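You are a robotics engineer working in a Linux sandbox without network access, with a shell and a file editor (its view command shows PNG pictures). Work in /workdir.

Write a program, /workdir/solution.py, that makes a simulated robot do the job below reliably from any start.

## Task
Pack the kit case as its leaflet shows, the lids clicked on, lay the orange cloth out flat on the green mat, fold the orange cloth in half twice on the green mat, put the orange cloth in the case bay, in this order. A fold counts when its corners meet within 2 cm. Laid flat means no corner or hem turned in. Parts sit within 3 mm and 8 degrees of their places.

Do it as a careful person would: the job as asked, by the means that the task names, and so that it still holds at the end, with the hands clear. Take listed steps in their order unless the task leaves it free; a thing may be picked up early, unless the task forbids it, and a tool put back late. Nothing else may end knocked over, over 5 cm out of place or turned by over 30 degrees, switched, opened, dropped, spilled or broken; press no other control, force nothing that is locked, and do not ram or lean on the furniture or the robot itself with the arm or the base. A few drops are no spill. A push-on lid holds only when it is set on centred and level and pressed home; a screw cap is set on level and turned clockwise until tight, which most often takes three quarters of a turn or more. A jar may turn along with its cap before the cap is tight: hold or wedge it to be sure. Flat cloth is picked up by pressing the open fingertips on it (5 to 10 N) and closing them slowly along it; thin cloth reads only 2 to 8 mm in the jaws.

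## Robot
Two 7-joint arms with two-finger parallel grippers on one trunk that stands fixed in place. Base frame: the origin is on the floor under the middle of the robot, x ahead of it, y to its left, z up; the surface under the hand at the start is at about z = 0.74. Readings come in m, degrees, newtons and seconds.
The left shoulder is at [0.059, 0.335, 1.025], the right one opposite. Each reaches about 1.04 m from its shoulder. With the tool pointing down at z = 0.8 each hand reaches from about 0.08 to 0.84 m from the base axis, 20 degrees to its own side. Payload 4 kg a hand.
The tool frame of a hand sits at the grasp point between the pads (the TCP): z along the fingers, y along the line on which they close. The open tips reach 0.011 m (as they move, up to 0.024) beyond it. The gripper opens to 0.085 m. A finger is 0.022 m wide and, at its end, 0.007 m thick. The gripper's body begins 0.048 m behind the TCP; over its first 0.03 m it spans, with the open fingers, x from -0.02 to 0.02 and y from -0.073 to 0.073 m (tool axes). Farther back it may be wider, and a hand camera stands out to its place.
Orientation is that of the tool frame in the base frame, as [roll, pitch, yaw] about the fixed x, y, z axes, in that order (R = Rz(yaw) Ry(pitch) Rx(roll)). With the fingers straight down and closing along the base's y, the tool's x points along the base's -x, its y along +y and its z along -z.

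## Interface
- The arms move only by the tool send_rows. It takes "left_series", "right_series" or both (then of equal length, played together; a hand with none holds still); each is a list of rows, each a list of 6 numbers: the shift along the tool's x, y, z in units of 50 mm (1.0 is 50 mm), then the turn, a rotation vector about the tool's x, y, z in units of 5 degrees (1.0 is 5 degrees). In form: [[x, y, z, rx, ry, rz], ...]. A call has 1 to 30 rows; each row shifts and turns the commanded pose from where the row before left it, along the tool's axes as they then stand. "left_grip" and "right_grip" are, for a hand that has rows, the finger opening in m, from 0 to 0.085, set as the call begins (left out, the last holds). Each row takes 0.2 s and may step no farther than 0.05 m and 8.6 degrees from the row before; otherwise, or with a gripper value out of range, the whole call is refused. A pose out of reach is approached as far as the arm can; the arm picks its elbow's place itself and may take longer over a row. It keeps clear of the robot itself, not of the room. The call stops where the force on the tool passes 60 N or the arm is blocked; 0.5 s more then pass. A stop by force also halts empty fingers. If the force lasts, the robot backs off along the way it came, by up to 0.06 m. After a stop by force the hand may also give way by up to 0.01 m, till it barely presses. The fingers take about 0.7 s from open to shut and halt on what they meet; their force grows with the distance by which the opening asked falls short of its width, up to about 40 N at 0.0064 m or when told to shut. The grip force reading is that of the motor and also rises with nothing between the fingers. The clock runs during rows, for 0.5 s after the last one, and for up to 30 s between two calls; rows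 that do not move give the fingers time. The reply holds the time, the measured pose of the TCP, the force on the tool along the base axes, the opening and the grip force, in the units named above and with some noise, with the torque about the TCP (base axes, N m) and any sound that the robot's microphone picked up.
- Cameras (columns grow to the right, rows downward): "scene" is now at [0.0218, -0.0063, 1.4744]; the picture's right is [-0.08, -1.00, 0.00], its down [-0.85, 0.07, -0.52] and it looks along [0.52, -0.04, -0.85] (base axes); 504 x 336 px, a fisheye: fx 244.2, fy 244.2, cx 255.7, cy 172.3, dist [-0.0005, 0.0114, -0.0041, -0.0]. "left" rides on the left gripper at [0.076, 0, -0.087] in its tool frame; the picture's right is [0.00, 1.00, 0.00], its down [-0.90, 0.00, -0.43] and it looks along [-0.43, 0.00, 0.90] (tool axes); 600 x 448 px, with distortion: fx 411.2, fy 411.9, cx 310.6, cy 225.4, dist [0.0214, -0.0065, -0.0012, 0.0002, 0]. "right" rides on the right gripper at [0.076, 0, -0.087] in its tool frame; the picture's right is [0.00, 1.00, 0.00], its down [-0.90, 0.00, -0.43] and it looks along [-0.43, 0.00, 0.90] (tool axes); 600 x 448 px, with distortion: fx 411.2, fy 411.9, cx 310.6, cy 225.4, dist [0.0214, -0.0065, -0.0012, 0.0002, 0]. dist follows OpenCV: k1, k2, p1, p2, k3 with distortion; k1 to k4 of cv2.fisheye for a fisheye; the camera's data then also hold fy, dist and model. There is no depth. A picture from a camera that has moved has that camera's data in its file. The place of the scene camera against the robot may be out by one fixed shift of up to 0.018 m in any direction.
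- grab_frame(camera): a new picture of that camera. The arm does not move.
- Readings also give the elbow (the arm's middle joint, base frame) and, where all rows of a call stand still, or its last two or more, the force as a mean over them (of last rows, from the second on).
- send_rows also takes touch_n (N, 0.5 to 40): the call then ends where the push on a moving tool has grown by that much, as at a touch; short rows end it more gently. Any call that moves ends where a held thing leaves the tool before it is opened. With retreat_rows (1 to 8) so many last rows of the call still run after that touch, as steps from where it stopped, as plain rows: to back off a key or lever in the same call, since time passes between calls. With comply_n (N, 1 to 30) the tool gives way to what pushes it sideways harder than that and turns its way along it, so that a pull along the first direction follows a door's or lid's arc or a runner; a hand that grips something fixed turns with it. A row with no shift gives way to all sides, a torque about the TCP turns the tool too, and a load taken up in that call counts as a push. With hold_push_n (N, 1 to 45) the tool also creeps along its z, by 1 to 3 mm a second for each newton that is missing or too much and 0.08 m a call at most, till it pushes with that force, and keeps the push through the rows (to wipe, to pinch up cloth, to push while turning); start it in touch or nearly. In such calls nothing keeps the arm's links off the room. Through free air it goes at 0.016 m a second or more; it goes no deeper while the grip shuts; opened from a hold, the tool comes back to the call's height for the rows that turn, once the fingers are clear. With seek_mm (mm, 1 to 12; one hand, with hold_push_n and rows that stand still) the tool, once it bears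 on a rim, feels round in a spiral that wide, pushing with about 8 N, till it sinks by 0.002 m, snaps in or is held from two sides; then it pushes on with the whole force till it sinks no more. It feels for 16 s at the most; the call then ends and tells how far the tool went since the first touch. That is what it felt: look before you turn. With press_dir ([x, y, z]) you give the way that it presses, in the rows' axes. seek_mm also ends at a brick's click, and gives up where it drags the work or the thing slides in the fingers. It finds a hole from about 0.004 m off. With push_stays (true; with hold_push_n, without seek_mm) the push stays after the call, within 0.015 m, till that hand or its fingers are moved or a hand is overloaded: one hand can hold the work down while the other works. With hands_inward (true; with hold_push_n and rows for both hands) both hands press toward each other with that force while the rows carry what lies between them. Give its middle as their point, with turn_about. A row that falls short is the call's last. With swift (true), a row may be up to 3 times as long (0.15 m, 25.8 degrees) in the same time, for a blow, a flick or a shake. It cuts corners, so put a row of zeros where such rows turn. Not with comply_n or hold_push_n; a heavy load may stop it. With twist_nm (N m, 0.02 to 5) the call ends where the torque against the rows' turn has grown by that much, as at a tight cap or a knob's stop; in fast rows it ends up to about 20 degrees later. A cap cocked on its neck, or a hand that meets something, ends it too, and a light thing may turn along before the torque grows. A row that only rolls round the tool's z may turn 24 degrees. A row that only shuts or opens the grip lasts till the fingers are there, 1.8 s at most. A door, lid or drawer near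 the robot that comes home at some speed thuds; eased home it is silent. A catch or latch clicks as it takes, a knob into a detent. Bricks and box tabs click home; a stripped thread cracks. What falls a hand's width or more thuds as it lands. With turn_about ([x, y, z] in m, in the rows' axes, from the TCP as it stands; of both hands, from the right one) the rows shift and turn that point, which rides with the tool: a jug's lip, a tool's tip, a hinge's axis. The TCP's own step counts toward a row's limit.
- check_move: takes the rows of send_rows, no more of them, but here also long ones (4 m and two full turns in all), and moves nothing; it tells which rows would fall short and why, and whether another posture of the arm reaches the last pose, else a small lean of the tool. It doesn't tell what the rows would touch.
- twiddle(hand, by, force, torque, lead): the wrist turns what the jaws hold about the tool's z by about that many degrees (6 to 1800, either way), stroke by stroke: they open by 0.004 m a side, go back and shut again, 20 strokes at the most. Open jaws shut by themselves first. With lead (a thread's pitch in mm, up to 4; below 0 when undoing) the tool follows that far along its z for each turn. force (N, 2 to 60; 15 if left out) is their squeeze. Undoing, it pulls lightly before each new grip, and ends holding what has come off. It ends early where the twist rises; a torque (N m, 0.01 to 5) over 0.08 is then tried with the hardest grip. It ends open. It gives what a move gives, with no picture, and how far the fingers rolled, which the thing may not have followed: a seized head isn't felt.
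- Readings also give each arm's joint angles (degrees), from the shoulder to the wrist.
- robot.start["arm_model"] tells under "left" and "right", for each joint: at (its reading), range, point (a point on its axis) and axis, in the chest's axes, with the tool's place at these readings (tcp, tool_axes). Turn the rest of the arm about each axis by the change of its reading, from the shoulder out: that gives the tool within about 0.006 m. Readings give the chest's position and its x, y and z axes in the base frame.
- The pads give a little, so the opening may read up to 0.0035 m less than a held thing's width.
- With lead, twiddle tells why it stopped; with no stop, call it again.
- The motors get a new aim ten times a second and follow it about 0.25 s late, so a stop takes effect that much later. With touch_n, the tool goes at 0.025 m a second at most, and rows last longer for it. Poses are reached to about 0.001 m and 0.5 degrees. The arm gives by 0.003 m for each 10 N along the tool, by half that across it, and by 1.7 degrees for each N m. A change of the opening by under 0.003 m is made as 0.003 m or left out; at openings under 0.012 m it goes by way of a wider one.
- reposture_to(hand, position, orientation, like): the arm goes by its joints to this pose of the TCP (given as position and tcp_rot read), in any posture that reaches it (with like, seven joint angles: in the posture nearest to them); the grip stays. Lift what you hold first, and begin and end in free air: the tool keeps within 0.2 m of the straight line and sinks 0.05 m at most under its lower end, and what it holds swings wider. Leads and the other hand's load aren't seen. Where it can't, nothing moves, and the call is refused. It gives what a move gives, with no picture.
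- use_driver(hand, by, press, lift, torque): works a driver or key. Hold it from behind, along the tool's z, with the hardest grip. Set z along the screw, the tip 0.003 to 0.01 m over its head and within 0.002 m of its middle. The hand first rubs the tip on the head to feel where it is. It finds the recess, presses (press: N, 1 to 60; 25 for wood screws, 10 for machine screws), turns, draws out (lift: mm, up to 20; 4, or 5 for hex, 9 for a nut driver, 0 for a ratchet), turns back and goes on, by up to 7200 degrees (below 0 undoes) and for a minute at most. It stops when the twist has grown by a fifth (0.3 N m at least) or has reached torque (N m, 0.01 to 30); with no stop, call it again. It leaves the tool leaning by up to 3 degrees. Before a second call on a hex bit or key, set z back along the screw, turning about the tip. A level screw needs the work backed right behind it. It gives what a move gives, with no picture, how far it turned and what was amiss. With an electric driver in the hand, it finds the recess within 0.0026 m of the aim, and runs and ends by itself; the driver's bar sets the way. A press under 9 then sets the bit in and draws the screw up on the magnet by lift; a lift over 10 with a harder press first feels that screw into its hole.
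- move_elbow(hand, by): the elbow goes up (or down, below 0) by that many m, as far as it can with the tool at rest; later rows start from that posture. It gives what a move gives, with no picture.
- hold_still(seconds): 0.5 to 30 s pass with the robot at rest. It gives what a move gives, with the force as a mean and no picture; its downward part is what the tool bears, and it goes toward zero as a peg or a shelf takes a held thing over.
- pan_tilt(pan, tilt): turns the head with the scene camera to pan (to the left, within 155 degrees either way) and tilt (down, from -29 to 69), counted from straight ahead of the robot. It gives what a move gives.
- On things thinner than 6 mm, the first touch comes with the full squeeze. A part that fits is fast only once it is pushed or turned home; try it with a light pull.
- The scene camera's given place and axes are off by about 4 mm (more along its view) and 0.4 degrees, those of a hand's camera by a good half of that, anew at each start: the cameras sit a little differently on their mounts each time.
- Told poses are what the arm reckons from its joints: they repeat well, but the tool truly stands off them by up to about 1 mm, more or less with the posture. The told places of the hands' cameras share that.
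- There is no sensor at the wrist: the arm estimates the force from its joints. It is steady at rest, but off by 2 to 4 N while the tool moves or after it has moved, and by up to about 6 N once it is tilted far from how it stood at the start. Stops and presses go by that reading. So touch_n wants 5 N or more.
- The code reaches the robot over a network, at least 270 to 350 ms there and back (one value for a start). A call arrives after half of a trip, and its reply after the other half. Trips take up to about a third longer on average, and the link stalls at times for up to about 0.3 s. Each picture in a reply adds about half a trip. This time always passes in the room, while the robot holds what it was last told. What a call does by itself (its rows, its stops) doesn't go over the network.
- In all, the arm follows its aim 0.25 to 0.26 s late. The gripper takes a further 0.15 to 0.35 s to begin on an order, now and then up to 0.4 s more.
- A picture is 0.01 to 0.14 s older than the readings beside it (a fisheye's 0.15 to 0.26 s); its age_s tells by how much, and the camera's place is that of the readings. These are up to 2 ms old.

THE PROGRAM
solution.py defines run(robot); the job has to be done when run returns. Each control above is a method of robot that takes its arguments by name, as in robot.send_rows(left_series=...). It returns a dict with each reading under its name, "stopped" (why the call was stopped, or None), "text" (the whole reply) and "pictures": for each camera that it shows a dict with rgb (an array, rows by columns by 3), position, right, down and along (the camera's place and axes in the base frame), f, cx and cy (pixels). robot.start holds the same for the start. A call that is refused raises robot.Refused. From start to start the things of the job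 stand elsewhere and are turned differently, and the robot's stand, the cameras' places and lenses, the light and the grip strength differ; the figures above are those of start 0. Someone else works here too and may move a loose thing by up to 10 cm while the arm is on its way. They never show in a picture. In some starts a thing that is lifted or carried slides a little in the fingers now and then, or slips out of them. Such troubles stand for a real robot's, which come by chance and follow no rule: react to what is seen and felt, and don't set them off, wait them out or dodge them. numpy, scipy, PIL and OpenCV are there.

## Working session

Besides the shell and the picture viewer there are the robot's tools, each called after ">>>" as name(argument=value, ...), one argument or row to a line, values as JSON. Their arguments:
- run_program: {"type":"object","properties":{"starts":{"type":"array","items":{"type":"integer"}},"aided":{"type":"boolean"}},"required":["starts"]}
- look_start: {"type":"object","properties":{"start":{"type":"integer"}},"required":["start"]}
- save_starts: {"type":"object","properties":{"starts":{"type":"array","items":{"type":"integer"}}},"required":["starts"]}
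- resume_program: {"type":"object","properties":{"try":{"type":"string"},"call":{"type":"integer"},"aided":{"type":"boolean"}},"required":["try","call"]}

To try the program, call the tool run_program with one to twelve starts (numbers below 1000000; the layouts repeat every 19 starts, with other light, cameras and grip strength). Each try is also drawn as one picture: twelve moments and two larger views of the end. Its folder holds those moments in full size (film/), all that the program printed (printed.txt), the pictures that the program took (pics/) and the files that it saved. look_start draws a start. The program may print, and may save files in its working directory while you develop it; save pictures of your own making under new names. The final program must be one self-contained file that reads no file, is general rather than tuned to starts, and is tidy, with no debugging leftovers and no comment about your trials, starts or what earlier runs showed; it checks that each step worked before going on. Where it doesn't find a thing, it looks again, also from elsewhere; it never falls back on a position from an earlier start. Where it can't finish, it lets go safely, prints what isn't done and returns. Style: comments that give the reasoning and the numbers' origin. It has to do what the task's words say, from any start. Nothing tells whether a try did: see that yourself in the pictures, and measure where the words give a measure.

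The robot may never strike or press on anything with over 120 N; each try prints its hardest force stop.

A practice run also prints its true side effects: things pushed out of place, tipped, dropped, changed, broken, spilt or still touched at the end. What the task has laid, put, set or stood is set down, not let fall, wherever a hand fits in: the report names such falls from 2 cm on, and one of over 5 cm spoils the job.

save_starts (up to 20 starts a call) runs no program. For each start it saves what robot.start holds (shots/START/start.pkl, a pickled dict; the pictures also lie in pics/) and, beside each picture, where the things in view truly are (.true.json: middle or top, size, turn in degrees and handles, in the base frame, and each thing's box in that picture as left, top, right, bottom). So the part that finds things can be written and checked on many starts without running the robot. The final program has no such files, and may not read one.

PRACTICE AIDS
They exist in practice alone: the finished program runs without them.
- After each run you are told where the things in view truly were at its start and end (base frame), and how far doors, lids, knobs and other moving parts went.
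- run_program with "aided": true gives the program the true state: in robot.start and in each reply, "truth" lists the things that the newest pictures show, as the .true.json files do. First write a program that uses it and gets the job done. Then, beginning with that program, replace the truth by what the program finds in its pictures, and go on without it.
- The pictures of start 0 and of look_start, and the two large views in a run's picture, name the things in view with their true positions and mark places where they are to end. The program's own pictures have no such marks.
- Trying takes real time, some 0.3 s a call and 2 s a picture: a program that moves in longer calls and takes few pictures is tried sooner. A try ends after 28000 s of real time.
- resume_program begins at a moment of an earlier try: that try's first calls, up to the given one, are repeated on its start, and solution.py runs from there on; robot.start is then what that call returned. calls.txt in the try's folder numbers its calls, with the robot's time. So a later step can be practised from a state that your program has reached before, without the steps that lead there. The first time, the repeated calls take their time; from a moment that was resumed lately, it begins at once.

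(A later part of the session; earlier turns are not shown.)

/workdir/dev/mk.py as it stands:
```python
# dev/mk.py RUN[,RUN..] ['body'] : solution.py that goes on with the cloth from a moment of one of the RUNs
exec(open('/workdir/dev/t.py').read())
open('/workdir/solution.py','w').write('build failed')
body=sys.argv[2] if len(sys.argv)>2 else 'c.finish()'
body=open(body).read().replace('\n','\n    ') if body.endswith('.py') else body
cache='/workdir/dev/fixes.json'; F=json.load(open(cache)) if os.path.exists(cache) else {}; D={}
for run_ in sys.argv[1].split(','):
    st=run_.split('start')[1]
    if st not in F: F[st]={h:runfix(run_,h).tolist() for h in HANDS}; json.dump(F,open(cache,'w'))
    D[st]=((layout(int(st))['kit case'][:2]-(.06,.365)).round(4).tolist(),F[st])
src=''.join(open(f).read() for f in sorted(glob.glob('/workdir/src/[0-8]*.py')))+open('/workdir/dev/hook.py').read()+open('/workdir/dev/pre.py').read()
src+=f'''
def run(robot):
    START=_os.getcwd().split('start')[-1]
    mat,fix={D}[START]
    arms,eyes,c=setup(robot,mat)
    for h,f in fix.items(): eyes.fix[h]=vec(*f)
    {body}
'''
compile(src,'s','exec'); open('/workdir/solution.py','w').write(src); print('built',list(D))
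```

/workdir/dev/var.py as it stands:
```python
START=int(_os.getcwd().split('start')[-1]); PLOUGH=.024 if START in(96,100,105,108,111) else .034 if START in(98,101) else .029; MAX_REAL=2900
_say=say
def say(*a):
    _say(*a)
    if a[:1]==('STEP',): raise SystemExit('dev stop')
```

```bash
cd /workdir; ls; wc -l src/*.py dev/hook.py dev/var.py; cat src/40_cloth.py
```

```text
__pycache__
dev
pics
runs
shots
solution.py
src
src_042
src_047
src_057
src_old_ctx5
src_old_ctx6
start0
v
   63 src/00_head.py
  193 src/10_motion.py
  247 src/20_vision.py
  201 src/25_things.py
   75 src/28_eyes.py
  261 src/30_kit.py
  126 src/35_outline.py
  581 src/40_cloth.py
   30 src/90_main.py
   52 dev/hook.py
    5 dev/var.py
 1834 total
# ---------------------------------------------------------------------------------- handling the cloth

JAWS = 0.046                                # less cloth between the pads may be too stiff to buckle up
BITE = 0.040                                # from a corner to the pinch; nearer, its tip would stay curled
PRESS = 9                                   # newtons on the cloth while the jaws close
FIRM = 12                                   # the same on two layers: friction has to buckle the lower too
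GIVE = 0.0006                               # metres that the hand must rise to shed a newton of that push
RIDGE = 0.0014, 0.02                        # what the jaws read on a ridge of cloth; a bare hem reads less
INSET = 0.016                               # hem to the middle of a finger, which is 22 mm wide
NARROW = CLOTH[0] / 4 - 0.020               # half the spacing of the hands on the folded cloth
FOLDED = vec(CLOTH[1], CLOTH[0] / 2), CLOTH / 2     # its size after each fold
FLAP = 0.027                                # so much of the folded cloth is taken into the jaws
CREASE = 50
BACK = 18
CAMERAS_OUT = {'left': 270, 'right': -270}  # hands side by side, jaws closing along x
CAMERAS_AHEAD = {'left': 180, 'right': -180}    # jaws closing along the line between the hands


class Cloth:
    """Spreads, folds and stows the cloth.  All three use one move: pinch it at two points, let it
    hang from them so that its own weight straightens it, and lay it down trailing behind them.
    """

    def __init__(self, arms, eyes, mat, kit):
        self.arms, self.eyes, self.mat, self.kit = arms, eyes, mat, kit
        self.edge = mat[0] - MAT[0] / 2 - 0.015         # the bench ends just before the mat
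        self.plan = Plan((self.edge, mat[1] - 0.32), mat + vec(0.30, 0.32), 0.001)
        self.missed = []                                # corners that could not be pinched
        self.folds = 0
        self.doubts = 0                                 # grips on the folded cloth given up in a row
        self.off_mat = False
        self.start_afresh()

    @property
    def case(self):
        return self.kit.case

    def start_afresh(self, draped=()):
        """Forget what was tried.  Sides and corners are noted by their inward bearings."""
        self.draped, self.last_gain, self.best_area = list(draped), 0, 0

    # ---- looking

    def outline(self, views, plan):
        return Outline(views, [view.colour('cloth') * ~self.case.covers(view) for view in views], plan)

    def look(self):
        """From over the mat, and from further places while some or all of the cloth is out of view."""
        self.arms.rise(HANDS, 0.82)
        self.arms.move({'left': self.arms.rest('left'), 'right': self.eyes.above('right', self.mat)},
                       dict.fromkeys(HANDS, WIDE), speed=0.24, settle=1)
        self.arms.keep_posture('left')
        views, outline = [self.eyes.look('right')], None
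        for shift in ((-0.12, -0.12), (-0.12, 0.12), (0.08, 0)):
            place = self.mat + shift
            with contextlib.suppress(Trouble):
                outline = self.outline(views, self.plan)
                hidden = outline.points[outline.cut_off & (outline.points[:, 0] > self.edge + 0.005)]
                if not len(hidden):
                    break
                place = np.clip(hidden[len(hidden) // 2], self.mat - 0.12, self.mat + 0.12)
            views.append(self.eyes.overhead('right', place))
        return outline or self.outline(views, self.plan)

    def on_mat(self, sheet):
        corners = sheet.xy + turned(rectangle(sheet.size), sheet.yaw)
        return (abs(corners - self.mat) < MAT / 2).all()

    @staticmethod
    def neat(sheet, size):
        """Halves that miss each other by 2 cm add 1 cm to the size, and the outline reads 2 mm large.

        A fold that stands up takes away from the size.
        """
        excess = sheet.size - 0.002 - size
        return sheet.flaw < 0.015 and -0.008 < excess[0] < 0.008 and -0.025 < excess[1] < 0.008

    # ---- moves

    def press_on(self, spots, opening, force=PRESS, clear=0.02):
        self.arms.move({hand: shifted(p, z=clear) for hand, p in spots.items()},
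                       dict.fromkeys(spots, opening), speed=0.12)
        for hand, p in spots.items():
            self.arms.go(hand, shifted(p, z=-0.01), speed=0.025, touch_n=5)
        self.keep_pressing(spots, force)

    def keep_pressing(self, hands, force=PRESS):
        self.arms.play({hand: [self.arms.pose(hand)] * 3 for hand in hands}, hold_push_n=force)

    def lift_and_shut(self, hands):
        self.arms.move({hand: shifted(self.arms.pose(hand), z=0.015) for hand in hands},
                       dict.fromkeys(hands, 0), speed=0.05)

    def holds(self, hands):
        return all(RIDGE[0] < self.arms.width(hand) < RIDGE[1] for hand in hands)

    def check_hold(self, hands):
        if not self.holds(hands):
            raise Trouble('the cloth is not in the jaws')

    def squeeze(self, force):
        """Shut on several layers.  Fingers that drag on the bench stall short of the inner ones,
        so the push is taken off first.  Any stop does that too, and more would lift them off.
        """
        arms = self.arms
        arms.move({hand: shifted(arms.pose(hand), z=GIVE * force + 0.004) for hand in HANDS},
                  speed=0.02, settle=1, slips=0)
        arms.hold(dict.fromkeys(HANDS, 0), 2)
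        say('GRIP', [arms.width(hand) for hand in HANDS])

    def undo(self, hands):
        """A bad pinch is opened under pressure, which smooths it out."""
        self.keep_pressing(hands)
        self.arms.hold(dict.fromkeys(hands, JAWS + 0.004), 3, hold_push_n=PRESS)
        raise Trouble('the pinch did not take the cloth rightly')

    def pinch(self, spots):
        """Press on the cloth and close along it.  The slow closing leaves the grip loose, so the
        last of it is a plain one.
        """
        self.press_on(spots, JAWS)
        self.arms.hold(dict.fromkeys(spots, 0.009), 2, hold_push_n=PRESS)
        self.arms.hold(dict.fromkeys(spots, 0), 2)
        say('GRIP', [self.arms.width(hand) for hand in spots])
        if not self.holds(spots):
            self.undo(spots)
        self.lift_and_shut(spots)
        self.check_hold(spots)

    def cusp(self):
        """How far the hems between the left fingers seem to recede, seen from their side.

        They do by about their height when they stand up.  A layer left flat shows a straight line.
        """
        view, p = self.eyes.look('left'), self.arms.pose('left')
        along, outward = np.arange(-0.04, 0.0401, 0.0005), np.arange(-0.04, 0.03, 0.0003)
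        points = p[:2] + along[:, None, None] * heading(p[3] + 90) - outward[:, None] * heading(p[3])
        cloth = view.sample(view.colour('cloth'), view.pixels(at_height(points, TABLE))) > 0.5
        border = np.where(cloth, outward, outward[0]).max(1)
        return np.median(border[abs(along) > 0.028]) - np.percentile(border[abs(along) < 0.003], 25)

    def pinch_both_layers(self, spots):
        """The left fingers dent the very edge of the hems, which starts both layers buckling."""
        force = FIRM + 8 * min(self.doubts, 2)
        self.press_on(spots, JAWS, force)
        self.arms.hold(dict.fromkeys(HANDS, 0.014), 2, hold_push_n=force)
        cusp = self.cusp()
        say('CUSP', round(cusp * 1000, 1), [self.arms.width(hand) for hand in HANDS])
        self.doubts += 1
        if cusp < 0.004 and self.doubts < 4:
            self.undo(HANDS)
        self.squeeze(force)
        self.lift_and_shut(HANDS)
        self.check_hold(HANDS)
        self.doubts = 0

    def come_over(self, at, opening):
        """To 6 cm over a pair of spots.  at(z, wider) gives it; the hands come in wide apart."""
        self.arms.move({hand: reachable(hand, p) for hand, p in at(0.89, 0.035).items()},
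                       dict.fromkeys(HANDS, opening), speed=0.24)
        line = unit((at(TABLE, 0)['left'] - at(TABLE, 0)['right'])[:2])
        spots = {hand: reachable(hand, p, line if opening else None) for hand, p in at(TABLE, 0).items()}
        self.arms.move({hand: reachable(hand, shifted(p, z=0.06)) for hand, p in spots.items()})
        return spots

    def let_go(self, hands=HANDS):
        arms = self.arms
        arms.hold({hand: np.clip(arms.width(hand), 0.03, WIDE) for hand in hands}, 2)
        arms.move({hand: reachable(hand, shifted(arms.pose(hand), (0.01, 0), 0.075)) for hand in hands}, speed=0.1)

    @staticmethod
    def pair(xy, z, half, across=90, tilt=0, yaws=CAMERAS_OUT):
        """The hands at the ends of a level bar that points from the right one to the left one.

        They turn with the bar, and tilt away from each other to make room for their wrists.
        """
        way = heading(across)
        return {hand: pose(xy + SIDE[hand] * half * way, z, yaws[hand] + across - 90, -SIDE[hand] * lean * way)
                for hand, lean in zip(HANDS, np.broadcast_to(tilt, 2))}

    @staticmethod
    def room_tilt(half):
        """The tilt that keeps two grippers apart, however they are turned."""
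        return np.interp(half, [0.05, 0.07], [18, 10])

    def carry(self, *stops, speed=0.15, settle=0, **options):
        """Through these pairs of poses.  The bar turns about its middle, so it keeps its length."""
        def as_bar(pair):
            left, right = pair['left'], pair['right']
            span = left[:2] - right[:2]
            return vec(*(left + right)[:2] / 2, 90 + wrap(bearing(span) - 90), norm(span) / 2, *left[2:], *right[2:])

        def as_pair(bar):
            end = bar[3] * heading(bar[2])
            return {'left': reachable('left', vec(*bar[:2] + end, *bar[4:8])),
                    'right': reachable('right', vec(*bar[:2] - end, *bar[8:]))}

        path = [{hand: self.arms.pose(hand) for hand in HANDS}]
        for first, last in itertools.pairwise(map(as_bar, path + list(stops))):
            fine = [as_pair(first + share * (last - first)) for share in np.linspace(0, 1, 7)]
            count = max(sum(rows_between(a[hand], b[hand], speed) for a, b in itertools.pairwise(fine))
                        for hand in HANDS)
            path += [as_pair(first + share * (last - first))
                     for share in np.linspace(0, 1, max(int(np.ceil(count)), 1) + 1)[1:]]
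        path = path[1:] + path[-1:] * settle
        return self.arms.play({hand: [pair[hand] for pair in path] for hand in HANDS}, **options)

    def past_edge(self, y, half, tilt, yaws=CAMERAS_OUT):
        """The pair of poses at x past the bench's edge, with the fingers pointing back or ahead."""
        def at(x, z, lean=0, half=half):
            pair = self.pair(vec(self.edge + x, y), z, half, 90, tilt, yaws)
            return {hand: reachable(hand, p + vec(0, 0, 0, 0, lean, 0), vec(1, 0) if lean else None)
                    for hand, p in pair.items()}

        return at

    def draw_over_edge(self, at, hang, end, lean=0):
        """Hang the cloth before the bench and draw it up over the edge, which strokes it flat."""
        self.check_hold(HANDS)
        self.carry(at(-0.04, TABLE + hang + 0.015, lean))
        self.carry(at(-0.04, min(TABLE + hang / 3 + 0.015, 0.85), lean), at(0.035, 0.778, lean), speed=0.14)
        self.carry(at(end - 0.015, 0.765, lean), speed=0.12)

    def slide(self, outline, xy, across, stops):
        """Press on the cloth at two points of the line through xy, and slide xy through the stops.

        Shut fingertips grip the cloth better than the mat does, so it goes along with them.  A stop
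        is a place and the line's bearing there.  On the way the fingers part a little, against ripples.
        """
        offset, half = outline.chord(xy, across)
        half = np.clip(half, 0.06, 0.105)
        tilt = np.interp(half, [0.06, 0.10], [15, 0])

        def at(xy, across, z, wider):
            return self.pair(xy + offset * heading(across), z, half + wider, across, tilt, CAMERAS_AHEAD)

        self.press_on(self.come_over(functools.partial(at, xy, across), 0), 0)
        for count, stop in enumerate(stops, 1):
            self.carry(at(*stop, TABLE, 0.003 * count), speed=0.07, settle=1, hold_push_n=PRESS)
        self.arms.rise(HANDS, 0.82, speed=0.1)

    # ---- spreading

    @staticmethod
    def grip_on(hand, corner, depth):
        """Where to pinch a corner: best along its bisector.  Both fingers have to touch, so the hand
        can lean only about the line on which they close; it is turned where that would not reach.
        """
        def grip(turn):
            yaw = 180 * SIDE[hand] + wrap(CAMERAS_OUT[hand] + corner.inward + turn - 180)
            p = pose(corner.xy + depth * heading(corner.inward), TABLE, yaw)
            if yaw_room(hand, p) < 20:
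                p[3] -= 180 * np.sign(p[3] - 180 * SIDE[hand])
            return reachable(hand, p, along=heading(p[3]))

        return min(map(grip, (0, 30, -30, 60, -60, 90)), key=lambda p: max(norm(p[4:]), 15))

    def choose_corners(self, outline, laid):
        """The two points most likely to be the ends of one side, one for each hand."""
        corners = [corner for corner in outline.corners() if self.case.distance(corner.xy) > 0.03]
        if len(corners) < 2:
            raise Trouble('the cloth shows no two corners')
        if laid:
            # What hung lowest came over the edge last, and the lowest point is always a corner.
            corners.sort(key=lambda corner: corner.xy[0])
            corners[0] = corners[0]._replace(score=0.5 + corners[0].score / 2)

        @functools.cache
        def promise(hand, index):
            corner = corners[index]
            misses = sum(norm(corner.xy - place) < 0.025 for place in self.missed)
            lean = norm(reachable(hand, pose(corner.xy, TABLE, 0))[4:])
            return corner.score * 0.4 ** misses / (1 + (lean / 22) ** 4)

        def worth(indices):
            left, right = (corners[index] for index in indices)
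            line = outline.between(left, right)
            length, run, notch = line[-1, 0], len(line) * 0.001, line[:, 1].max()
            across = wrap(bearing(left.xy - right.xy) - 75)
            # The hands need room, and neither arm can reach over the other.
            value = promise('left', indices[0]) * promise('right', indices[1])
            value /= (1 + (across / 80) ** 8) * (1 + (0.105 / length) ** 12)
            if length > 0.93 * run and any(-0.04 < length - side < 0.01 for side in CLOTH):
                return 2 * value
            # A long way round passes another corner, and at a notch two different hems cross.
< truncated lines 314-318 >
... best)}

    def take_corner(self, hand, corner):
        """Look at the corner from close by, since each pinch draws the cloth along."""
        for depth in (BITE, BITE + 0.008):
            self.arms.rise([hand], TABLE + 0.075)
            view = self.eyes.look_from(hand, shifted(self.grip_on(hand, corner, depth), z=0.085), JAWS)
            near = self.outline([view], Plan(corner.xy - 0.09, corner.xy + 0.09, 0.0005))
            # A corner half hidden by a finger is not made out; then the nearest hem will do.
            hem = corner._replace(xy=near.points[np.argmin(norm(near.points - corner.xy))], score=0.08)
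            found = max([hem, *near.corners()],
                        key=lambda found: found.score / (1 + (norm(found.xy - corner.xy) / 0.025) ** 2))
            if norm(found.xy - corner.xy) > 0.07:
                break
            corner = found
            say('CORNER', hand, corner.xy.round(4), round(corner.inward), round(corner.score, 2))
            with contextlib.suppress(Trouble):
                return self.pinch({hand: self.grip_on(hand, corner, depth)})
            self.let_go([hand])
        self.missed.append(corner.xy)
        raise Trouble(f'the {hand} hand did not get its corner')

    def spread(self, corners):
        """Take two corners, pull the hem between them taut and lay the cloth from the edge on."""
        arms = self.arms

        def span():
            return arms.pose('left')[:2] - arms.pose('right')[:2]

        self.take_corner('right', corners['right'])
        here = arms.pose('right')
        toward = corners['left'].xy - here[:2]
        # To make room the hand leans away; a step aside would drag the other corner along.
        lean = np.interp(norm(toward), [0.13, 0.28], [38, 0]) * unit(unit(toward) + vec(0, 0.5))
        arms.go('right', reachable('right', pose(here[:2], here[2], here[3], lean)))
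        self.take_corner('left', corners['left'])
        self.missed = []
        turn = wrap(90 - bearing(span()))
        yaws = {hand: SIDE[hand] * np.clip(SIDE[hand] * (arms.pose(hand)[3] + turn), 60, 275) for hand in HANDS}
        middle, half = vec(self.edge + 0.12, self.mat[1]), norm(span()) / 2

        def aloft(half):
            return self.pair(middle, TABLE + CLOTH[0] + 0.015, half, 90, self.room_tilt(half) + 3, yaws)

        self.carry({hand: shifted(arms.pose(hand), z=0.07) for hand in HANDS},
                   aloft(max(half - 0.003, 0.05)), settle=1)
        self.check_hold(HANDS)
        self.carry(aloft(norm(CLOTH) / 2 - 0.012), speed=0.015, touch_n=5)
        half = norm(span()) / 2 - 0.001
        say('SPAN', round(2 * half, 3), [arms.width(hand) for hand in HANDS], [round(y) for y in yaws.values()])
        # The wider it is held, the less of it hangs: the long side, down to 21 cm from a diagonal.
        end = 0.02 + np.interp(2 * half, [CLOTH[1], norm(CLOTH)], [CLOTH[0], 0.24])
        at = self.past_edge(middle[1], half, self.room_tilt(half), yaws)
        self.draw_over_edge(at, CLOTH[0], end)
        # Let go under tension, it would jump.
        self.carry(at(end, TABLE + 0.008, half=0.98 * half), speed=0.1, settle=1)
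        self.let_go()
        self.start_afresh([0])

    def note_turn(self, angle):
        self.draped = [wrap(inward + angle) for inward in self.draped]

    def turn(self, outline, angle):
        """Turn the cloth about its middle and bring that to the mat's."""
        self.slide(outline, outline.middle, 90 - angle / 2, [(self.mat - vec(0.03, 0), 90 + angle / 2)])
        self.note_turn(angle)

    def drape(self, outline, inward):
        """Push the near part over the bench's edge and draw it back, pinned down all the while.

        Hanging, whatever was turned in falls open, and the edge strokes it flat on the way back.
        """
        rear = ((outline.points - outline.middle) @ heading(inward)).max()
        back = self.edge + 0.045 + CLOTH[0] - 0.55 * rear
        self.draped.append(inward)
        self.slide(outline, outline.middle + 0.45 * rear * heading(inward), inward + 90,
                   [(vec(x, self.mat[1]), 90) for x in (self.edge + 0.03, back)])
        self.note_turn(-inward)

    def flatten(self, outline, sheet):
        """Take the next step toward a flat cloth.  False if none is needed."""
        def count(noted, flaw, within=45):
            return sum(abs(wrap(flaw.inward - inward)) < within for inward in noted)

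        share = outline.area / CLOTH.prod()
        if share > self.best_area + 0.02:
            self.best_area, self.last_gain = share, max(len(self.draped) - 1, 0)
        sides, corners = outline.flaws(sheet)
        say('FLAWS', [(round(f.inward), round(f.missing * 1000)) for f in sides + corners], np.round(self.draped), self.last_gain)
        # A blunt corner may be turned in.  If it stays so after a drape, it is only puckered.
        unproven = [corner.inward for corner in corners
                    if corner.missing > 0.007 and not count(self.draped, corner, 70) or corner.missing > 0.014]
        sides = [side for side in sides if (side.missing > 0.008 or count(unproven, side, 70))
                 and not count(self.draped[self.last_gain:], side)]
        if share > 0.54 and sides:
            inward = min(sides, key=lambda side: abs(side.inward) + 200 * count(self.draped, side)).inward
            if abs(inward) < 30:
                self.drape(outline, inward)
            else:
                self.turn(outline, -inward if abs(inward) < 110 else -90 * np.sign(inward))
        elif sheet.flaw > 0.02 or (sheet.size < CLOTH - 0.010).any():
            self.spread(self.choose_corners(outline, bool(self.draped)))
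        elif abs(sheet.yaw) > 20 or not self.on_mat(sheet):
            self.turn(outline, -sheet.yaw)
        else:
            return False
        return True

    # ---- folding

    def topple(self, sweep=0.04, rise=0.004):
        """Open, and sweep the standing ridge over with the rear fingers."""
        arms = self.arms
        arms.hold(dict.fromkeys(HANDS, 0.025), 2)
        arms.move({hand: reachable(hand, shifted(arms.pose(hand), (sweep, 0), rise), vec(1, 0)) for hand in HANDS},
                  speed=0.04)
        arms.rise(HANDS, 0.82)

    def fold_once(self, outline, sheet):
        """Lifted by its middle the cloth hangs in two equal halves, and is laid down so.

        The lower half goes the longer way round the bend at the fingertips and comes short by
        that.  Fingers that point back along the cloth make the bend, and so the loss, smaller.
        """
        hang, half = CLOTH[0] / 2, CLOTH[1] / 2 - INSET
        xy, across = outline.halving_line(sheet, sheet.yaw)
        self.pinch(self.come_over(lambda z, wider: self.pair(xy, z, half + wider, across), JAWS))
        self.folds = 1
        self.carry(self.pair(xy, TABLE + hang + 0.03, half, across))
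        at = self.past_edge(self.mat[1] + 0.03, half, 0)
        self.draw_over_edge(at, hang, hang + 0.03, -35)
        self.carry(at(hang + 0.03, 0.755, -35), speed=0.08, settle=1)
        self.topple()

    def fold_again(self, outline, sheet):
        """The same with two layers.  The pinch kinks the outer one outward; the fingertips skim
        the bench, which irons the kink out and leaves the pile snug.
        """
        hang, tilts = CLOTH[1] / 2, (15, 4)
        xy, across = outline.halving_line(sheet, sheet.yaw)
        right, left = vec(0.015, -0.0125) + outline.crossings(xy, across)
        xy, half = xy + (left + right) / 2 * heading(across), (left - right) / 2
        self.pinch_both_layers(self.come_over(lambda z, wider: self.pair(xy, z, half + wider, across, tilts), JAWS))
        self.folds = 2
        say('PIC', 'pinched')
        self.carry(self.pair(xy, TABLE + hang + 0.03, half, across, tilts))
        at, end = self.past_edge(self.mat[1] + 0.05, half, tilts), max(hang + 0.05, 0.6 - self.edge)
        self.carry(at(-0.06, TABLE + hang + 0.015, -BACK))
        self.check_hold(HANDS)
        self.carry(at(-0.06, 0.753, -BACK), at(-0.02, 0.749, -BACK), speed=0.12)
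        self.carry(at(0.02, 0.749, -BACK), at(end, 0.749, -BACK), speed=0.07, settle=1)
        say('PIC', 'laid')
        # Creased backward in slack jaws, the fold's edge stays a little raised for the next grip.
        self.arms.hold(dict.fromkeys(HANDS, 0.007), 3)
        self.carry(at(end, 0.749), at(end - 0.002, 0.7525, CREASE / 2), at(end - 0.003, 0.755, CREASE), settle=8)
        say('PIC', 'creased')
        self.carry(at(end, 0.753))
        self.arms.move(at(end + 0.006, 0.757), dict.fromkeys(HANDS, 0.03), speed=0.03, settle=2)
        self.arms.rise(HANDS, 0.79, speed=0.08)
        say('PIC', 'clear')

    # ---- stowing

    def take_folded(self, sheet):
        """Take all four layers by the far edge, which is the fold.

        A pinch from both sides would lift the top layers only.  So the near fingers pin the pile
        down and stay, while the far ones plough under its edge: the hands follow the closing.
        """
        arms, across = self.arms, 90 + wrap(sheet.yaw - 90, 180)
        way, opening = heading(across - 90), FLAP + 0.009
        xy = sheet.xy + way * (CLOTH[1] / 2 - sheet.size[1] / 2 - FLAP + opening / 2)

        def at(z, wider):
            return {hand: p - vec(0, 0, 0, 0, *2 * way)
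                    for hand, p in self.pair(xy, z, NARROW + wider, across, 6).items()}

        self.press_on(self.come_over(at, opening), opening)
        say('PIC', 'pinned')
        for width in np.linspace(opening, 0, 5)[1:]:
            arms.play({hand: [shifted(arms.pose(hand), -way * opening / 6)] for hand in HANDS},
                      dict.fromkeys(HANDS, width))
            if 0.012 < width < 0.02: say('PIC', 'half')
        self.squeeze(PRESS)
        if not self.holds(HANDS):
            self.topple(FLAP, 0.012)
            raise Trouble('the fingers did not get under the cloth')
        say('PIC', 'ploughed')
        self.carry(self.pair(xy - way * opening / 2, 0.90, NARROW, across, 6))
        say('PIC', 'hang')

    def stow(self, sheet):
        """Draw the folded cloth in over the lids.  Only its hem brushes them, which sets it trailing."""
        def at(x, z):
            return self.pair(self.case.at(vec(x, 0.003)), z, NARROW, 90 + self.case.yaw, 6)

        self.arms.park(['right'])
        self.kit.find_case()
        self.take_folded(sheet)
        self.off_mat = True
        self.carry(at(-0.145, 0.90))
        self.check_hold(HANDS)
        self.carry(at(-0.135, 0.862), at(-0.085, 0.858), at(-0.05, 0.835), at(-0.02, 0.81), speed=0.1)
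        self.carry(at(0.015, 0.78), at(BAY_MIDDLE[0] + CLOTH[1] / 4 - FLAP, 0.757), speed=0.06, settle=1)
        self.topple(0.025, 0.012)
        say('PIC', 'bay')
        self.arms.park(['right'])

    def by_the_case(self):
        """The outline of the cloth on the case, whose wood has its hue but only half its saturation."""
        self.arms.park(['right'])
        view = self.eyes.overhead('left', self.case.xy, WIDE)
        mask = cv2.morphologyEx(view.colour('cloth') * (view.saturation > 0.6), cv2.MORPH_OPEN, np.ones((5, 5)))
        return Outline([view], [mask], Plan(self.case.xy - 0.3, self.case.xy + 0.25, 0.001), TABLE + 0.015)

    def stowed(self, outline):
        sheet = outline.sheet()
        say('BAY', sheet.size.round(4), round(sheet.flaw, 4), (abs(self.case.local(outline.points) - BAY_MIDDLE) - BAY / 2).max(0).round(4))
        return ((abs(self.case.local(outline.points) - BAY_MIDDLE) < BAY / 2 + 0.003).all()
                and self.neat(sheet, CLOTH / 2))

    def fetch(self, outline):
        """Bring it back to the mat, by a spot that is well inside it and 5 cm clear of the woodwork."""
        xy = outline.plan.xy
        free = (abs(self.case.local(xy) - BAY_MIDDLE) < BAY / 2 - 0.05).all(-1) | (self.case.distance(xy) > 0.05)
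        spot, depth = outline.plan.best(free * cv2.distanceTransform(outline.mask, cv2.DIST_L2, 3))
        if not depth:
            raise Trouble('the cloth lies where the fingers do not fit')
        grip = reachable('left', pose(spot, TABLE, 270 + self.case.yaw), heading(self.case.yaw + 90))
        self.arms.go('left', shifted(grip, z=0.1), JAWS)
        self.pinch({'left': grip})
        self.put_down()

    def put_down(self):
        """Whatever hangs in a hand is laid on the mat before the fingers open."""
        arms = self.arms
        holding = [hand for hand in HANDS if 0.0005 < arms.width(hand) < 0.015]
        if any(arms.pose(hand)[2] > 0.785 or self.case.distance(arms.pose(hand)[:2]) < 0.1 for hand in holding):
            half = np.clip(norm(arms.pose('left')[:2] - arms.pose('right')[:2]) / 2,
                           0.05, 0.2 if len(holding) == 2 else 0.08)
            yaws, tilt = {hand: arms.pose(hand)[3] for hand in HANDS}, self.room_tilt(half)
            arms.rise(HANDS, 1.05)
            self.carry(self.pair(self.mat - vec(0.12, 0), 1.05, half, 90, tilt, yaws),
                       self.pair(self.mat + vec(0.10, 0), 0.76, half, 90, tilt, yaws))
        self.let_go()

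    # ---- all of it

    def step(self):
        """Look, and do what comes after what is seen; a step that failed is thereby repeated.

        True once the cloth lies in the bay.
        """
        if self.off_mat:
            self.off_mat = False
            outline = self.by_the_case()
            if self.folds == 2 and self.stowed(outline):
                return True
            if self.case.distance(outline.middle) < 0.1:
                say('STEP', 'fetch')
                self.fetch(outline)
        self.off_mat = True
        outline = self.look()
        self.off_mat = False
        sheet = outline.sheet()
        say('SHEET', round(outline.area / CLOTH.prod(), 3), sheet.xy.round(4), round(sheet.yaw, 1), sheet.size.round(4), round(sheet.flaw, 4))
        if self.folds and not (self.on_mat(sheet) and self.neat(sheet, FOLDED[self.folds - 1])):
            say('STEP', 'redo')
            self.folds = self.doubts = 0
            self.start_afresh([0])
        if self.folds == 2:
            self.stow(sheet)
        elif self.folds and abs(sheet.yaw) > 20:
            # Clockwise, which brings the loose corners to the hand that stands upright over the bay.
            self.turn(outline, -(sheet.yaw % 180) if abs(sheet.yaw) > 70 else -sheet.yaw)
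        elif self.folds:
            self.fold_again(outline, sheet)
        elif not self.flatten(outline, sheet):
            self.fold_once(outline, sheet)
        return False

    def finish(self):
        """A round takes some 15 steps, so there is room for doing it all over twice."""
        for _ in range(50):
            try:
                if self.step():
                    return
            except Trouble as trouble:
                say('TROUBLE', trouble)
                self.put_down()
        raise Trouble('the cloth does not come right')
```

```bash
cd /workdir; python dev/mk.py 047_start87 "globals()['MAX_REAL']=1200; k=realkit(c); c.finish()"; tail -60 solution.py; cat dev/hook.py; cat dev/var.py
```

```text
built ['87']
        near=list(np.argsort(C[:,0])[:2]); far=list(np.argsort(C[:,0])[2:]); top=lambda i:i in _TOP[0]
        _ORD[0]=sorted(near,key=lambda i:not top(i))+sorted(far,key=top)
    if _ORD[0] is not None: C=C[_ORD[0]]
    m=C[1:3].mean(0)
    say('NOTE',_n[0],'%-9s'%tag,'at %.0f %.0f %.0f'%tuple(m),' | '.join('%3.0f %3.0f %3.0f'%tuple(p-m) for p in C),'top %.0f'%(t['top_z']*1000-740),'spread %.0f'%norm(C[:,None]-C).max())
_TOP=[(0,1)]
_fo=Cloth.fold_once
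def _fold_once(self,*a):
    _EYES[0]=self.eyes
    if 'orange cloth' in TRUTH: _TOP[0]=tuple(np.argsort(vec(*TRUTH['orange cloth']['own_corners'])[:,0])[:2])
    return _fo(self,*a)
Cloth.fold_once=_fold_once
def say(*a):
    if a[:1]==('PIC',): return _note(a[1]) if 'orange cloth' in TRUTH else None
    print(*a,file=_out)
    if a and a[0]=='TROUBLE':
        _troubles[0]+=1
        if _troubles[0]>=MAX_TROUBLES: raise SystemExit('too many troubles')
_KNOWN=['clock','chest position','chest axes','head pan, tilt']+[h+'_'+k for h in HANDS for k in['position','tcp_rot','contact_force','moment','grip_width','finger_force','joint angles','elbow','mean force']]+['stops so far']
import os as _os
_last=[None]
def _pic(): return max(_os.listdir('pics'))[:-4]
_call=Arms.call
def _logged(self,control,**a):
    try: r=_call(self,control,**a)
    except Trouble as e: say('REFUSED',e); raise
    _n[0]+=1
    if _t.time()-_t0>MAX_REAL: say('END','real time up'); raise SystemExit('time')
    for t in r.get('truth',[]) or []:
        o=TRUTH.get(t['name']); TRUTH[t['name']]=t
        if 'tilt' in t and (not o or t['centre']!=o['centre'] and norm(vec(*t['centre'])-o['centre'])>.0015 or abs(t['tilt']-o['tilt'])>1) and any(k in t['name'] for k in('pot','pusher','kit case')): say('TRUTH',t['name'],t['centre'],'tilt',t['tilt'],'yaw',t['yaw'])
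    if control=='grab_frame':
        t=TRUTH.get('orange cloth'); c=(t['own_corners'],t['lies_open'],t['top_z']) if t else (); say(_n[0],'pic',a['camera'],_pic(),*(c if c!=_last[0] else ())); _last[0]=c; return r
    extra=[l[:220] for l in r['text'].split('\n') if l.split(':')[0] not in _KNOWN and 'allow a turn' not in l]
    opt={k:v for k,v in a.items() if 'series' not in k and 'grip' not in k and k not in('position','orientation','like')}
    for h in HANDS:
        if h+'_series' in a or a.get('hand')==h:
            p=self.pose(h); say(_n[0],h[0],*['%.4f'%v for v in p[:3]],*['%.0f'%v for v in p[3:]],'F',*r[h+'_contact_force'],'w',r[h+'_grip_width'],r[h+'_finger_force'],'q',*[int(v) for v in r[h+'_joint angles']],'t',r['clock'],round(_t.time()-_t0),opt or '',extra or ''); extra=None
    return r
Arms.call=_logged
def setup(robot,mat,fix=None):
    arms=Arms(robot); eyes=Eyes(arms); arms.yaw={h:180.*SIDE[h] for h in HANDS}
    for h in HANDS: arms.yaw[h]=arms.pose(h)[3]
    if fix is not None: eyes.fix['right']=vec(*fix)
    return arms,eyes,Cloth(arms,eyes,vec(*mat),FakeKit(Case(vec(*mat)+(.06,.365),0)))
def corners(eyes,tag='',cam='scene'):
    eyes.look(cam); C=vec(*TRUTH['orange cloth']['own_corners']); say('NOTE',tag,' '.join('%.0f,%.0f,%.0f'%tuple((p-(0,0,.74))*1000) for p in C)); return C
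FIX20=[-0.00016589,0.00169048,0.00128623,-0.00177518,0.00647707,0.00168987]
class FakeKit:
    def __init__(s,case): s.case=case
    def find_case(s): pass
def realkit(c):
    c.arms.park(['right']); c.kit=Kit(c.arms,c.eyes,c.case,c.eyes.look('scene')); return c.kit

def run(robot):
    START=_os.getcwd().split('start')[-1]
    mat,fix={'87': ([0.685, -0.115], {'left': [-0.0027481475484468654, -0.0005478239113956927, 0.001308909234572996, -0.0017799235914945164, 0.0055051545697760275, -0.0016332329465787324], 'right': [0.0015863903749213956, 0.0046268507546934805, -0.004115294075870482, 0.005223458314660469, -0.0016564332537619794, 0.001819965426892991]})}[START]
    arms,eyes,c=setup(robot,mat)
    for h,f in fix.items(): eyes.fix[h]=vec(*f)
    globals()['MAX_REAL']=1200; k=realkit(c); c.finish()


# ---- development hook (never in the final program)
import time as _t
_out=open('log.txt','w',buffering=1); _t0=_t.time(); TRUTH={}; _n=[0]
_troubles=[0]; MAX_TROUBLES=7; MAX_REAL=3600
_EYES=[None]; _ORD=[None]
def _note(tag):
    _EYES[0].look('left'); t=TRUTH.get('orange cloth')
    if not t: return
    C=vec(*t['own_corners'])*1000
    if tag=='pinched':
        near=list(np.argsort(C[:,0])[:2]); far=list(np.argsort(C[:,0])[2:]); top=lambda i:i in _TOP[0]
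        _ORD[0]=sorted(near,key=lambda i:not top(i))+sorted(far,key=top)
    if _ORD[0] is not None: C=C[_ORD[0]]
    m=C[1:3].mean(0)
    say('NOTE',_n[0],'%-9s'%tag,'at %.0f %.0f %.0f'%tuple(m),' | '.join('%3.0f %3.0f %3.0f'%tuple(p-m) for p in C),'top %.0f'%(t['top_z']*1000-740),'spread %.0f'%norm(C[:,None]-C).max())
_TOP=[(0,1)]
_fo=Cloth.fold_once
def _fold_once(self,*a):
    _EYES[0]=self.eyes
    if 'orange cloth' in TRUTH: _TOP[0]=tuple(np.argsort(vec(*TRUTH['orange cloth']['own_corners'])[:,0])[:2])
    return _fo(self,*a)
Cloth.fold_once=_fold_once
def say(*a):
    if a[:1]==('PIC',): return _note(a[1]) if 'orange cloth' in TRUTH else None
    print(*a,file=_out)
    if a and a[0]=='TROUBLE':
        _troubles[0]+=1
        if _troubles[0]>=MAX_TROUBLES: raise SystemExit('too many troubles')
_KNOWN=['clock','chest position','chest axes','head pan, tilt']+[h+'_'+k for h in HANDS for k in['position','tcp_rot','contact_force','moment','grip_width','finger_force','joint angles','elbow','mean force']]+['stops so far']
import os as _os
_last=[None]
def _pic(): return max(_os.listdir('pics'))[:-4]
_call=Arms.call
def _logged(self,control,**a):
    try: r=_call(self,control,**a)
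    except Trouble as e: say('REFUSED',e); raise
    _n[0]+=1
    if _t.time()-_t0>MAX_REAL: say('END','real time up'); raise SystemExit('time')
    for t in r.get('truth',[]) or []:
        o=TRUTH.get(t['name']); TRUTH[t['name']]=t
        if 'tilt' in t and (not o or t['centre']!=o['centre'] and norm(vec(*t['centre'])-o['centre'])>.0015 or abs(t['tilt']-o['tilt'])>1) and any(k in t['name'] for k in('pot','pusher','kit case')): say('TRUTH',t['name'],t['centre'],'tilt',t['tilt'],'yaw',t['yaw'])
    if control=='grab_frame':
        t=TRUTH.get('orange cloth'); c=(t['own_corners'],t['lies_open'],t['top_z']) if t else (); say(_n[0],'pic',a['camera'],_pic(),*(c if c!=_last[0] else ())); _last[0]=c; return r
    extra=[l[:220] for l in r['text'].split('\n') if l.split(':')[0] not in _KNOWN and 'allow a turn' not in l]
    opt={k:v for k,v in a.items() if 'series' not in k and 'grip' not in k and k not in('position','orientation','like')}
    for h in HANDS:
        if h+'_series' in a or a.get('hand')==h:
            p=self.pose(h); say(_n[0],h[0],*['%.4f'%v for v in p[:3]],*['%.0f'%v for v in p[3:]],'F',*r[h+'_contact_force'],'w',r[h+'_grip_width'],r[h+'_finger_force'],'q',*[int(v) for v in r[h+'_joint angles']],'t',r['clock'],round(_t.time()-_t0),opt or '',extra or ''); extra=None
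    return r
Arms.call=_logged
START=int(_os.getcwd().split('start')[-1]); PLOUGH=.024 if START in(96,100,105,108,111) else .034 if START in(98,101) else .029; MAX_REAL=2900
_say=say
def say(*a):
    _say(*a)
    if a[:1]==('STEP',): raise SystemExit('dev stop')
```

>>> resume_program(
  try="047_start87",
  call=262,
  aided=true,
)

```text
start 87: the program crashed; ended at 777 s after 105 calls; force stops 0; side effects: hk cloth is still touched; picture: runs/068_start87/film.png
truly, at the start (base frame, m): red parts pot middle [0.528, 0.214, 0.761], turned 57.0 degrees; yellow parts pot middle [0.546, 0.348, 0.761], turned -93.0 degrees; blue parts pot middle [0.58, 0.284, 0.761], turned -90.0 degrees; dark pusher middle [0.566, 0.15, 0.768], turned 63.0 degrees; red pot lid middle [0.47, 0.31, 0.748], turned -169.0 degrees; yellow pot lid middle [0.526, 0.034, 0.748], turned 76.0 degrees; blue pot lid middle [0.473, 0.395, 0.748], turned -108.0 degrees; orange cloth middle [0.778, -0.089, 0.761], its own corners [[0.681, -0.073, 0.759], [0.744, -0.186, 0.742], [0.75, -0.146, 0.745], [0.816, 0.002, 0.741]], 22% lying open; green mat top [0.685, -0.115, 0.74], turned -90.0 degrees; case bay top [0.771, 0.25, 0.746], turned -90.0 degrees; kit case middle [0.745, 0.25, 0.755], turned -90.0 degrees; black lock pack middle [0.645, 0.52, 0.748], turned -86.0 degrees
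truly, at the end (base frame, m): red parts pot middle [0.657, 0.335, 0.767], turned 59.0 degrees; yellow parts pot middle [0.657, 0.275, 0.767], turned -160.0 degrees; blue parts pot middle [0.657, 0.215, 0.767], turned -168.0 degrees; dark pusher middle [0.657, 0.159, 0.774], turned 12.0 degrees; red pot lid middle [0.657, 0.335, 0.79], turned -170.0 degrees; yellow pot lid middle [0.657, 0.275, 0.79], turned 75.0 degrees; blue pot lid middle [0.657, 0.215, 0.79], turned -108.0 degrees; orange cloth middle [0.764, 0.255, 0.753], its own corners [[0.707, 0.338, 0.751], [0.703, 0.335, 0.747], [0.702, 0.338, 0.749], [0.701, 0.335, 0.75]], 21% lying open; green mat top [0.685, -0.115, 0.74], turned -90.0 degrees; case bay top [0.771, 0.25, 0.746], turned -90.0 degrees; kit case middle [0.745, 0.251, 0.755], turned -90.0 degrees; red lock pack middle [0.755, 0.52, 0.748], turned -93.0 degrees; blue lock pack middle [0.865, 0.52, 0.748], turned -88.0 degrees; black lock pack middle [0.645, 0.52, 0.748], turned -86.0 degrees; kit leaflet middle [1.076, 0.208, 0.873], turned -90.0 degrees; brown mailer right inner wall middle [0.705, 0.621, 0.741], turned to 0.0 degrees (shut 90.0, open 0.0)
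truly, parts that move: brown mailer right inner wall turns from 90 (shut) to 0 (open) degrees: 0 at the start, 0 to 0 on the way, 0 at the end; brown mailer right front ear turns from 90 (shut) to 0 (open) degrees: -0 at the start, -0 to -0 on the way, -0 at the end
time
```

```bash
cd /workdir; grep -h "NOTE\|GRIP\|SHEET\|CUSP\|BAY\|TROUBLE\|STEP\|END" runs/068_start87/log.txt; ls runs/068_start87/pics; cat dev/crops.py
```

```text
NOTE ('red', 'yellow', 'blue')
SHEET 1.004 [ 0.6573 -0.1145] 0.2 [0.3537 0.2553] 0.0076
SHEET 0.999 [ 0.6597 -0.1126] 1.0 [0.3516 0.2556] 0.0061
GRIP [0.0024, 0.0084]
SHEET 0.506 [ 0.5722 -0.0826] 88.7 [0.2553 0.1783] 0.0034
SHEET 0.503 [ 0.6562 -0.1125] 0.8 [0.2554 0.1769] 0.0039
CUSP 6.9 [0.0133, 0.0129]
GRIP [0.0046, 0.0032]
NOTE 67 pinched   at 660 -26 741 -106   1   2 | -108   1   0 | 108  -1   0 | 105  -4   2 top 39 spread 216
NOTE 72 laid      at 506 20 744   2  -0   2 |  -4  -2   1 |   4   2  -1 |   8  -2  -3 top 27 spread 13
NOTE 75 creased   at 510 15 744   0   0   2 |  -3  -2   0 |   3   2  -0 |  10  -1  -2 top 32 spread 13
NOTE 79 clear     at 506 14 744  -0   0   2 |  -4  -2   1 |   4   2  -1 |  10  -0  -3 top 17 spread 15
SHEET 0.257 [ 0.5694 -0.0697] -87.4 [0.1797 0.1288] 0.005
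NOTE 92 pinned    at 506 14 744  -0   0   2 |  -4  -2   0 |   4   2  -0 |  10  -0  -2 top 17 spread 14
NOTE 95 half      at 508 12 744  -1   0   2 |  -3  -2   0 |   3   2  -0 |  10   0  -2 top 19 spread 13
GRIP [0.0049, 0.0046]
NOTE 100 ploughed  at 492 10 744   8   3   2 |  -4  -2   0 |   4   2  -0 |  12   0  -2 top 28 spread 15
NOTE 102 hang      at 591 15 786  -3  -5   8 |  -3  -2  -0 |   3   2   0 |  15  -6   2 top 176 spread 19
END real time up
307_right.json
307_right.png
309_scene.json
309_scene.png
311_left.json
311_left.png
313_right.json
313_right.png
328_right.json
328_right.png
351_right.json
351_right.png
353_right.json
353_right.png
365_right.json
365_right.png
374_left.json
374_left.png
378_left.json
378_left.png
383_left.json
383_left.png
386_left.json
386_left.png
390_left.json
390_left.png
394_right.json
394_right.png
397_left.json
397_left.png
404_left.json
404_left.png
407_left.json
407_left.png
412_left.json
412_left.png
414_left.json
414_left.png
# dev/crops.py RUN cols x0,y0,x1,y1 scale [i:j] : the run's logged pictures, turned upright and cropped
exec(open('/workdir/dev/t.py').read())
F=eval('log(sys.argv[1])[%s]'%(sys.argv[5] if len(sys.argv)>5 else ':')); x0,y0,x1,y1=eval(sys.argv[3]); k=float(sys.argv[4]); ims=[]
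for e in F:
    im=cv2.imread(e['file']+'.png')[::-1,::-1][y0:y1,x0:x1]; im=np.clip(im*(235/np.percentile(im,99)),0,255).astype(np.uint8)
    im=cv2.resize(im,None,fx=k,fy=k,interpolation=cv2.INTER_CUBIC); cv2.putText(im,str(e['n']),(3,14),0,.5,(0,255,255),1); ims.append(im)
mont(ims,int(sys.argv[2]),1,size=ims[0].shape[1::-1])
```

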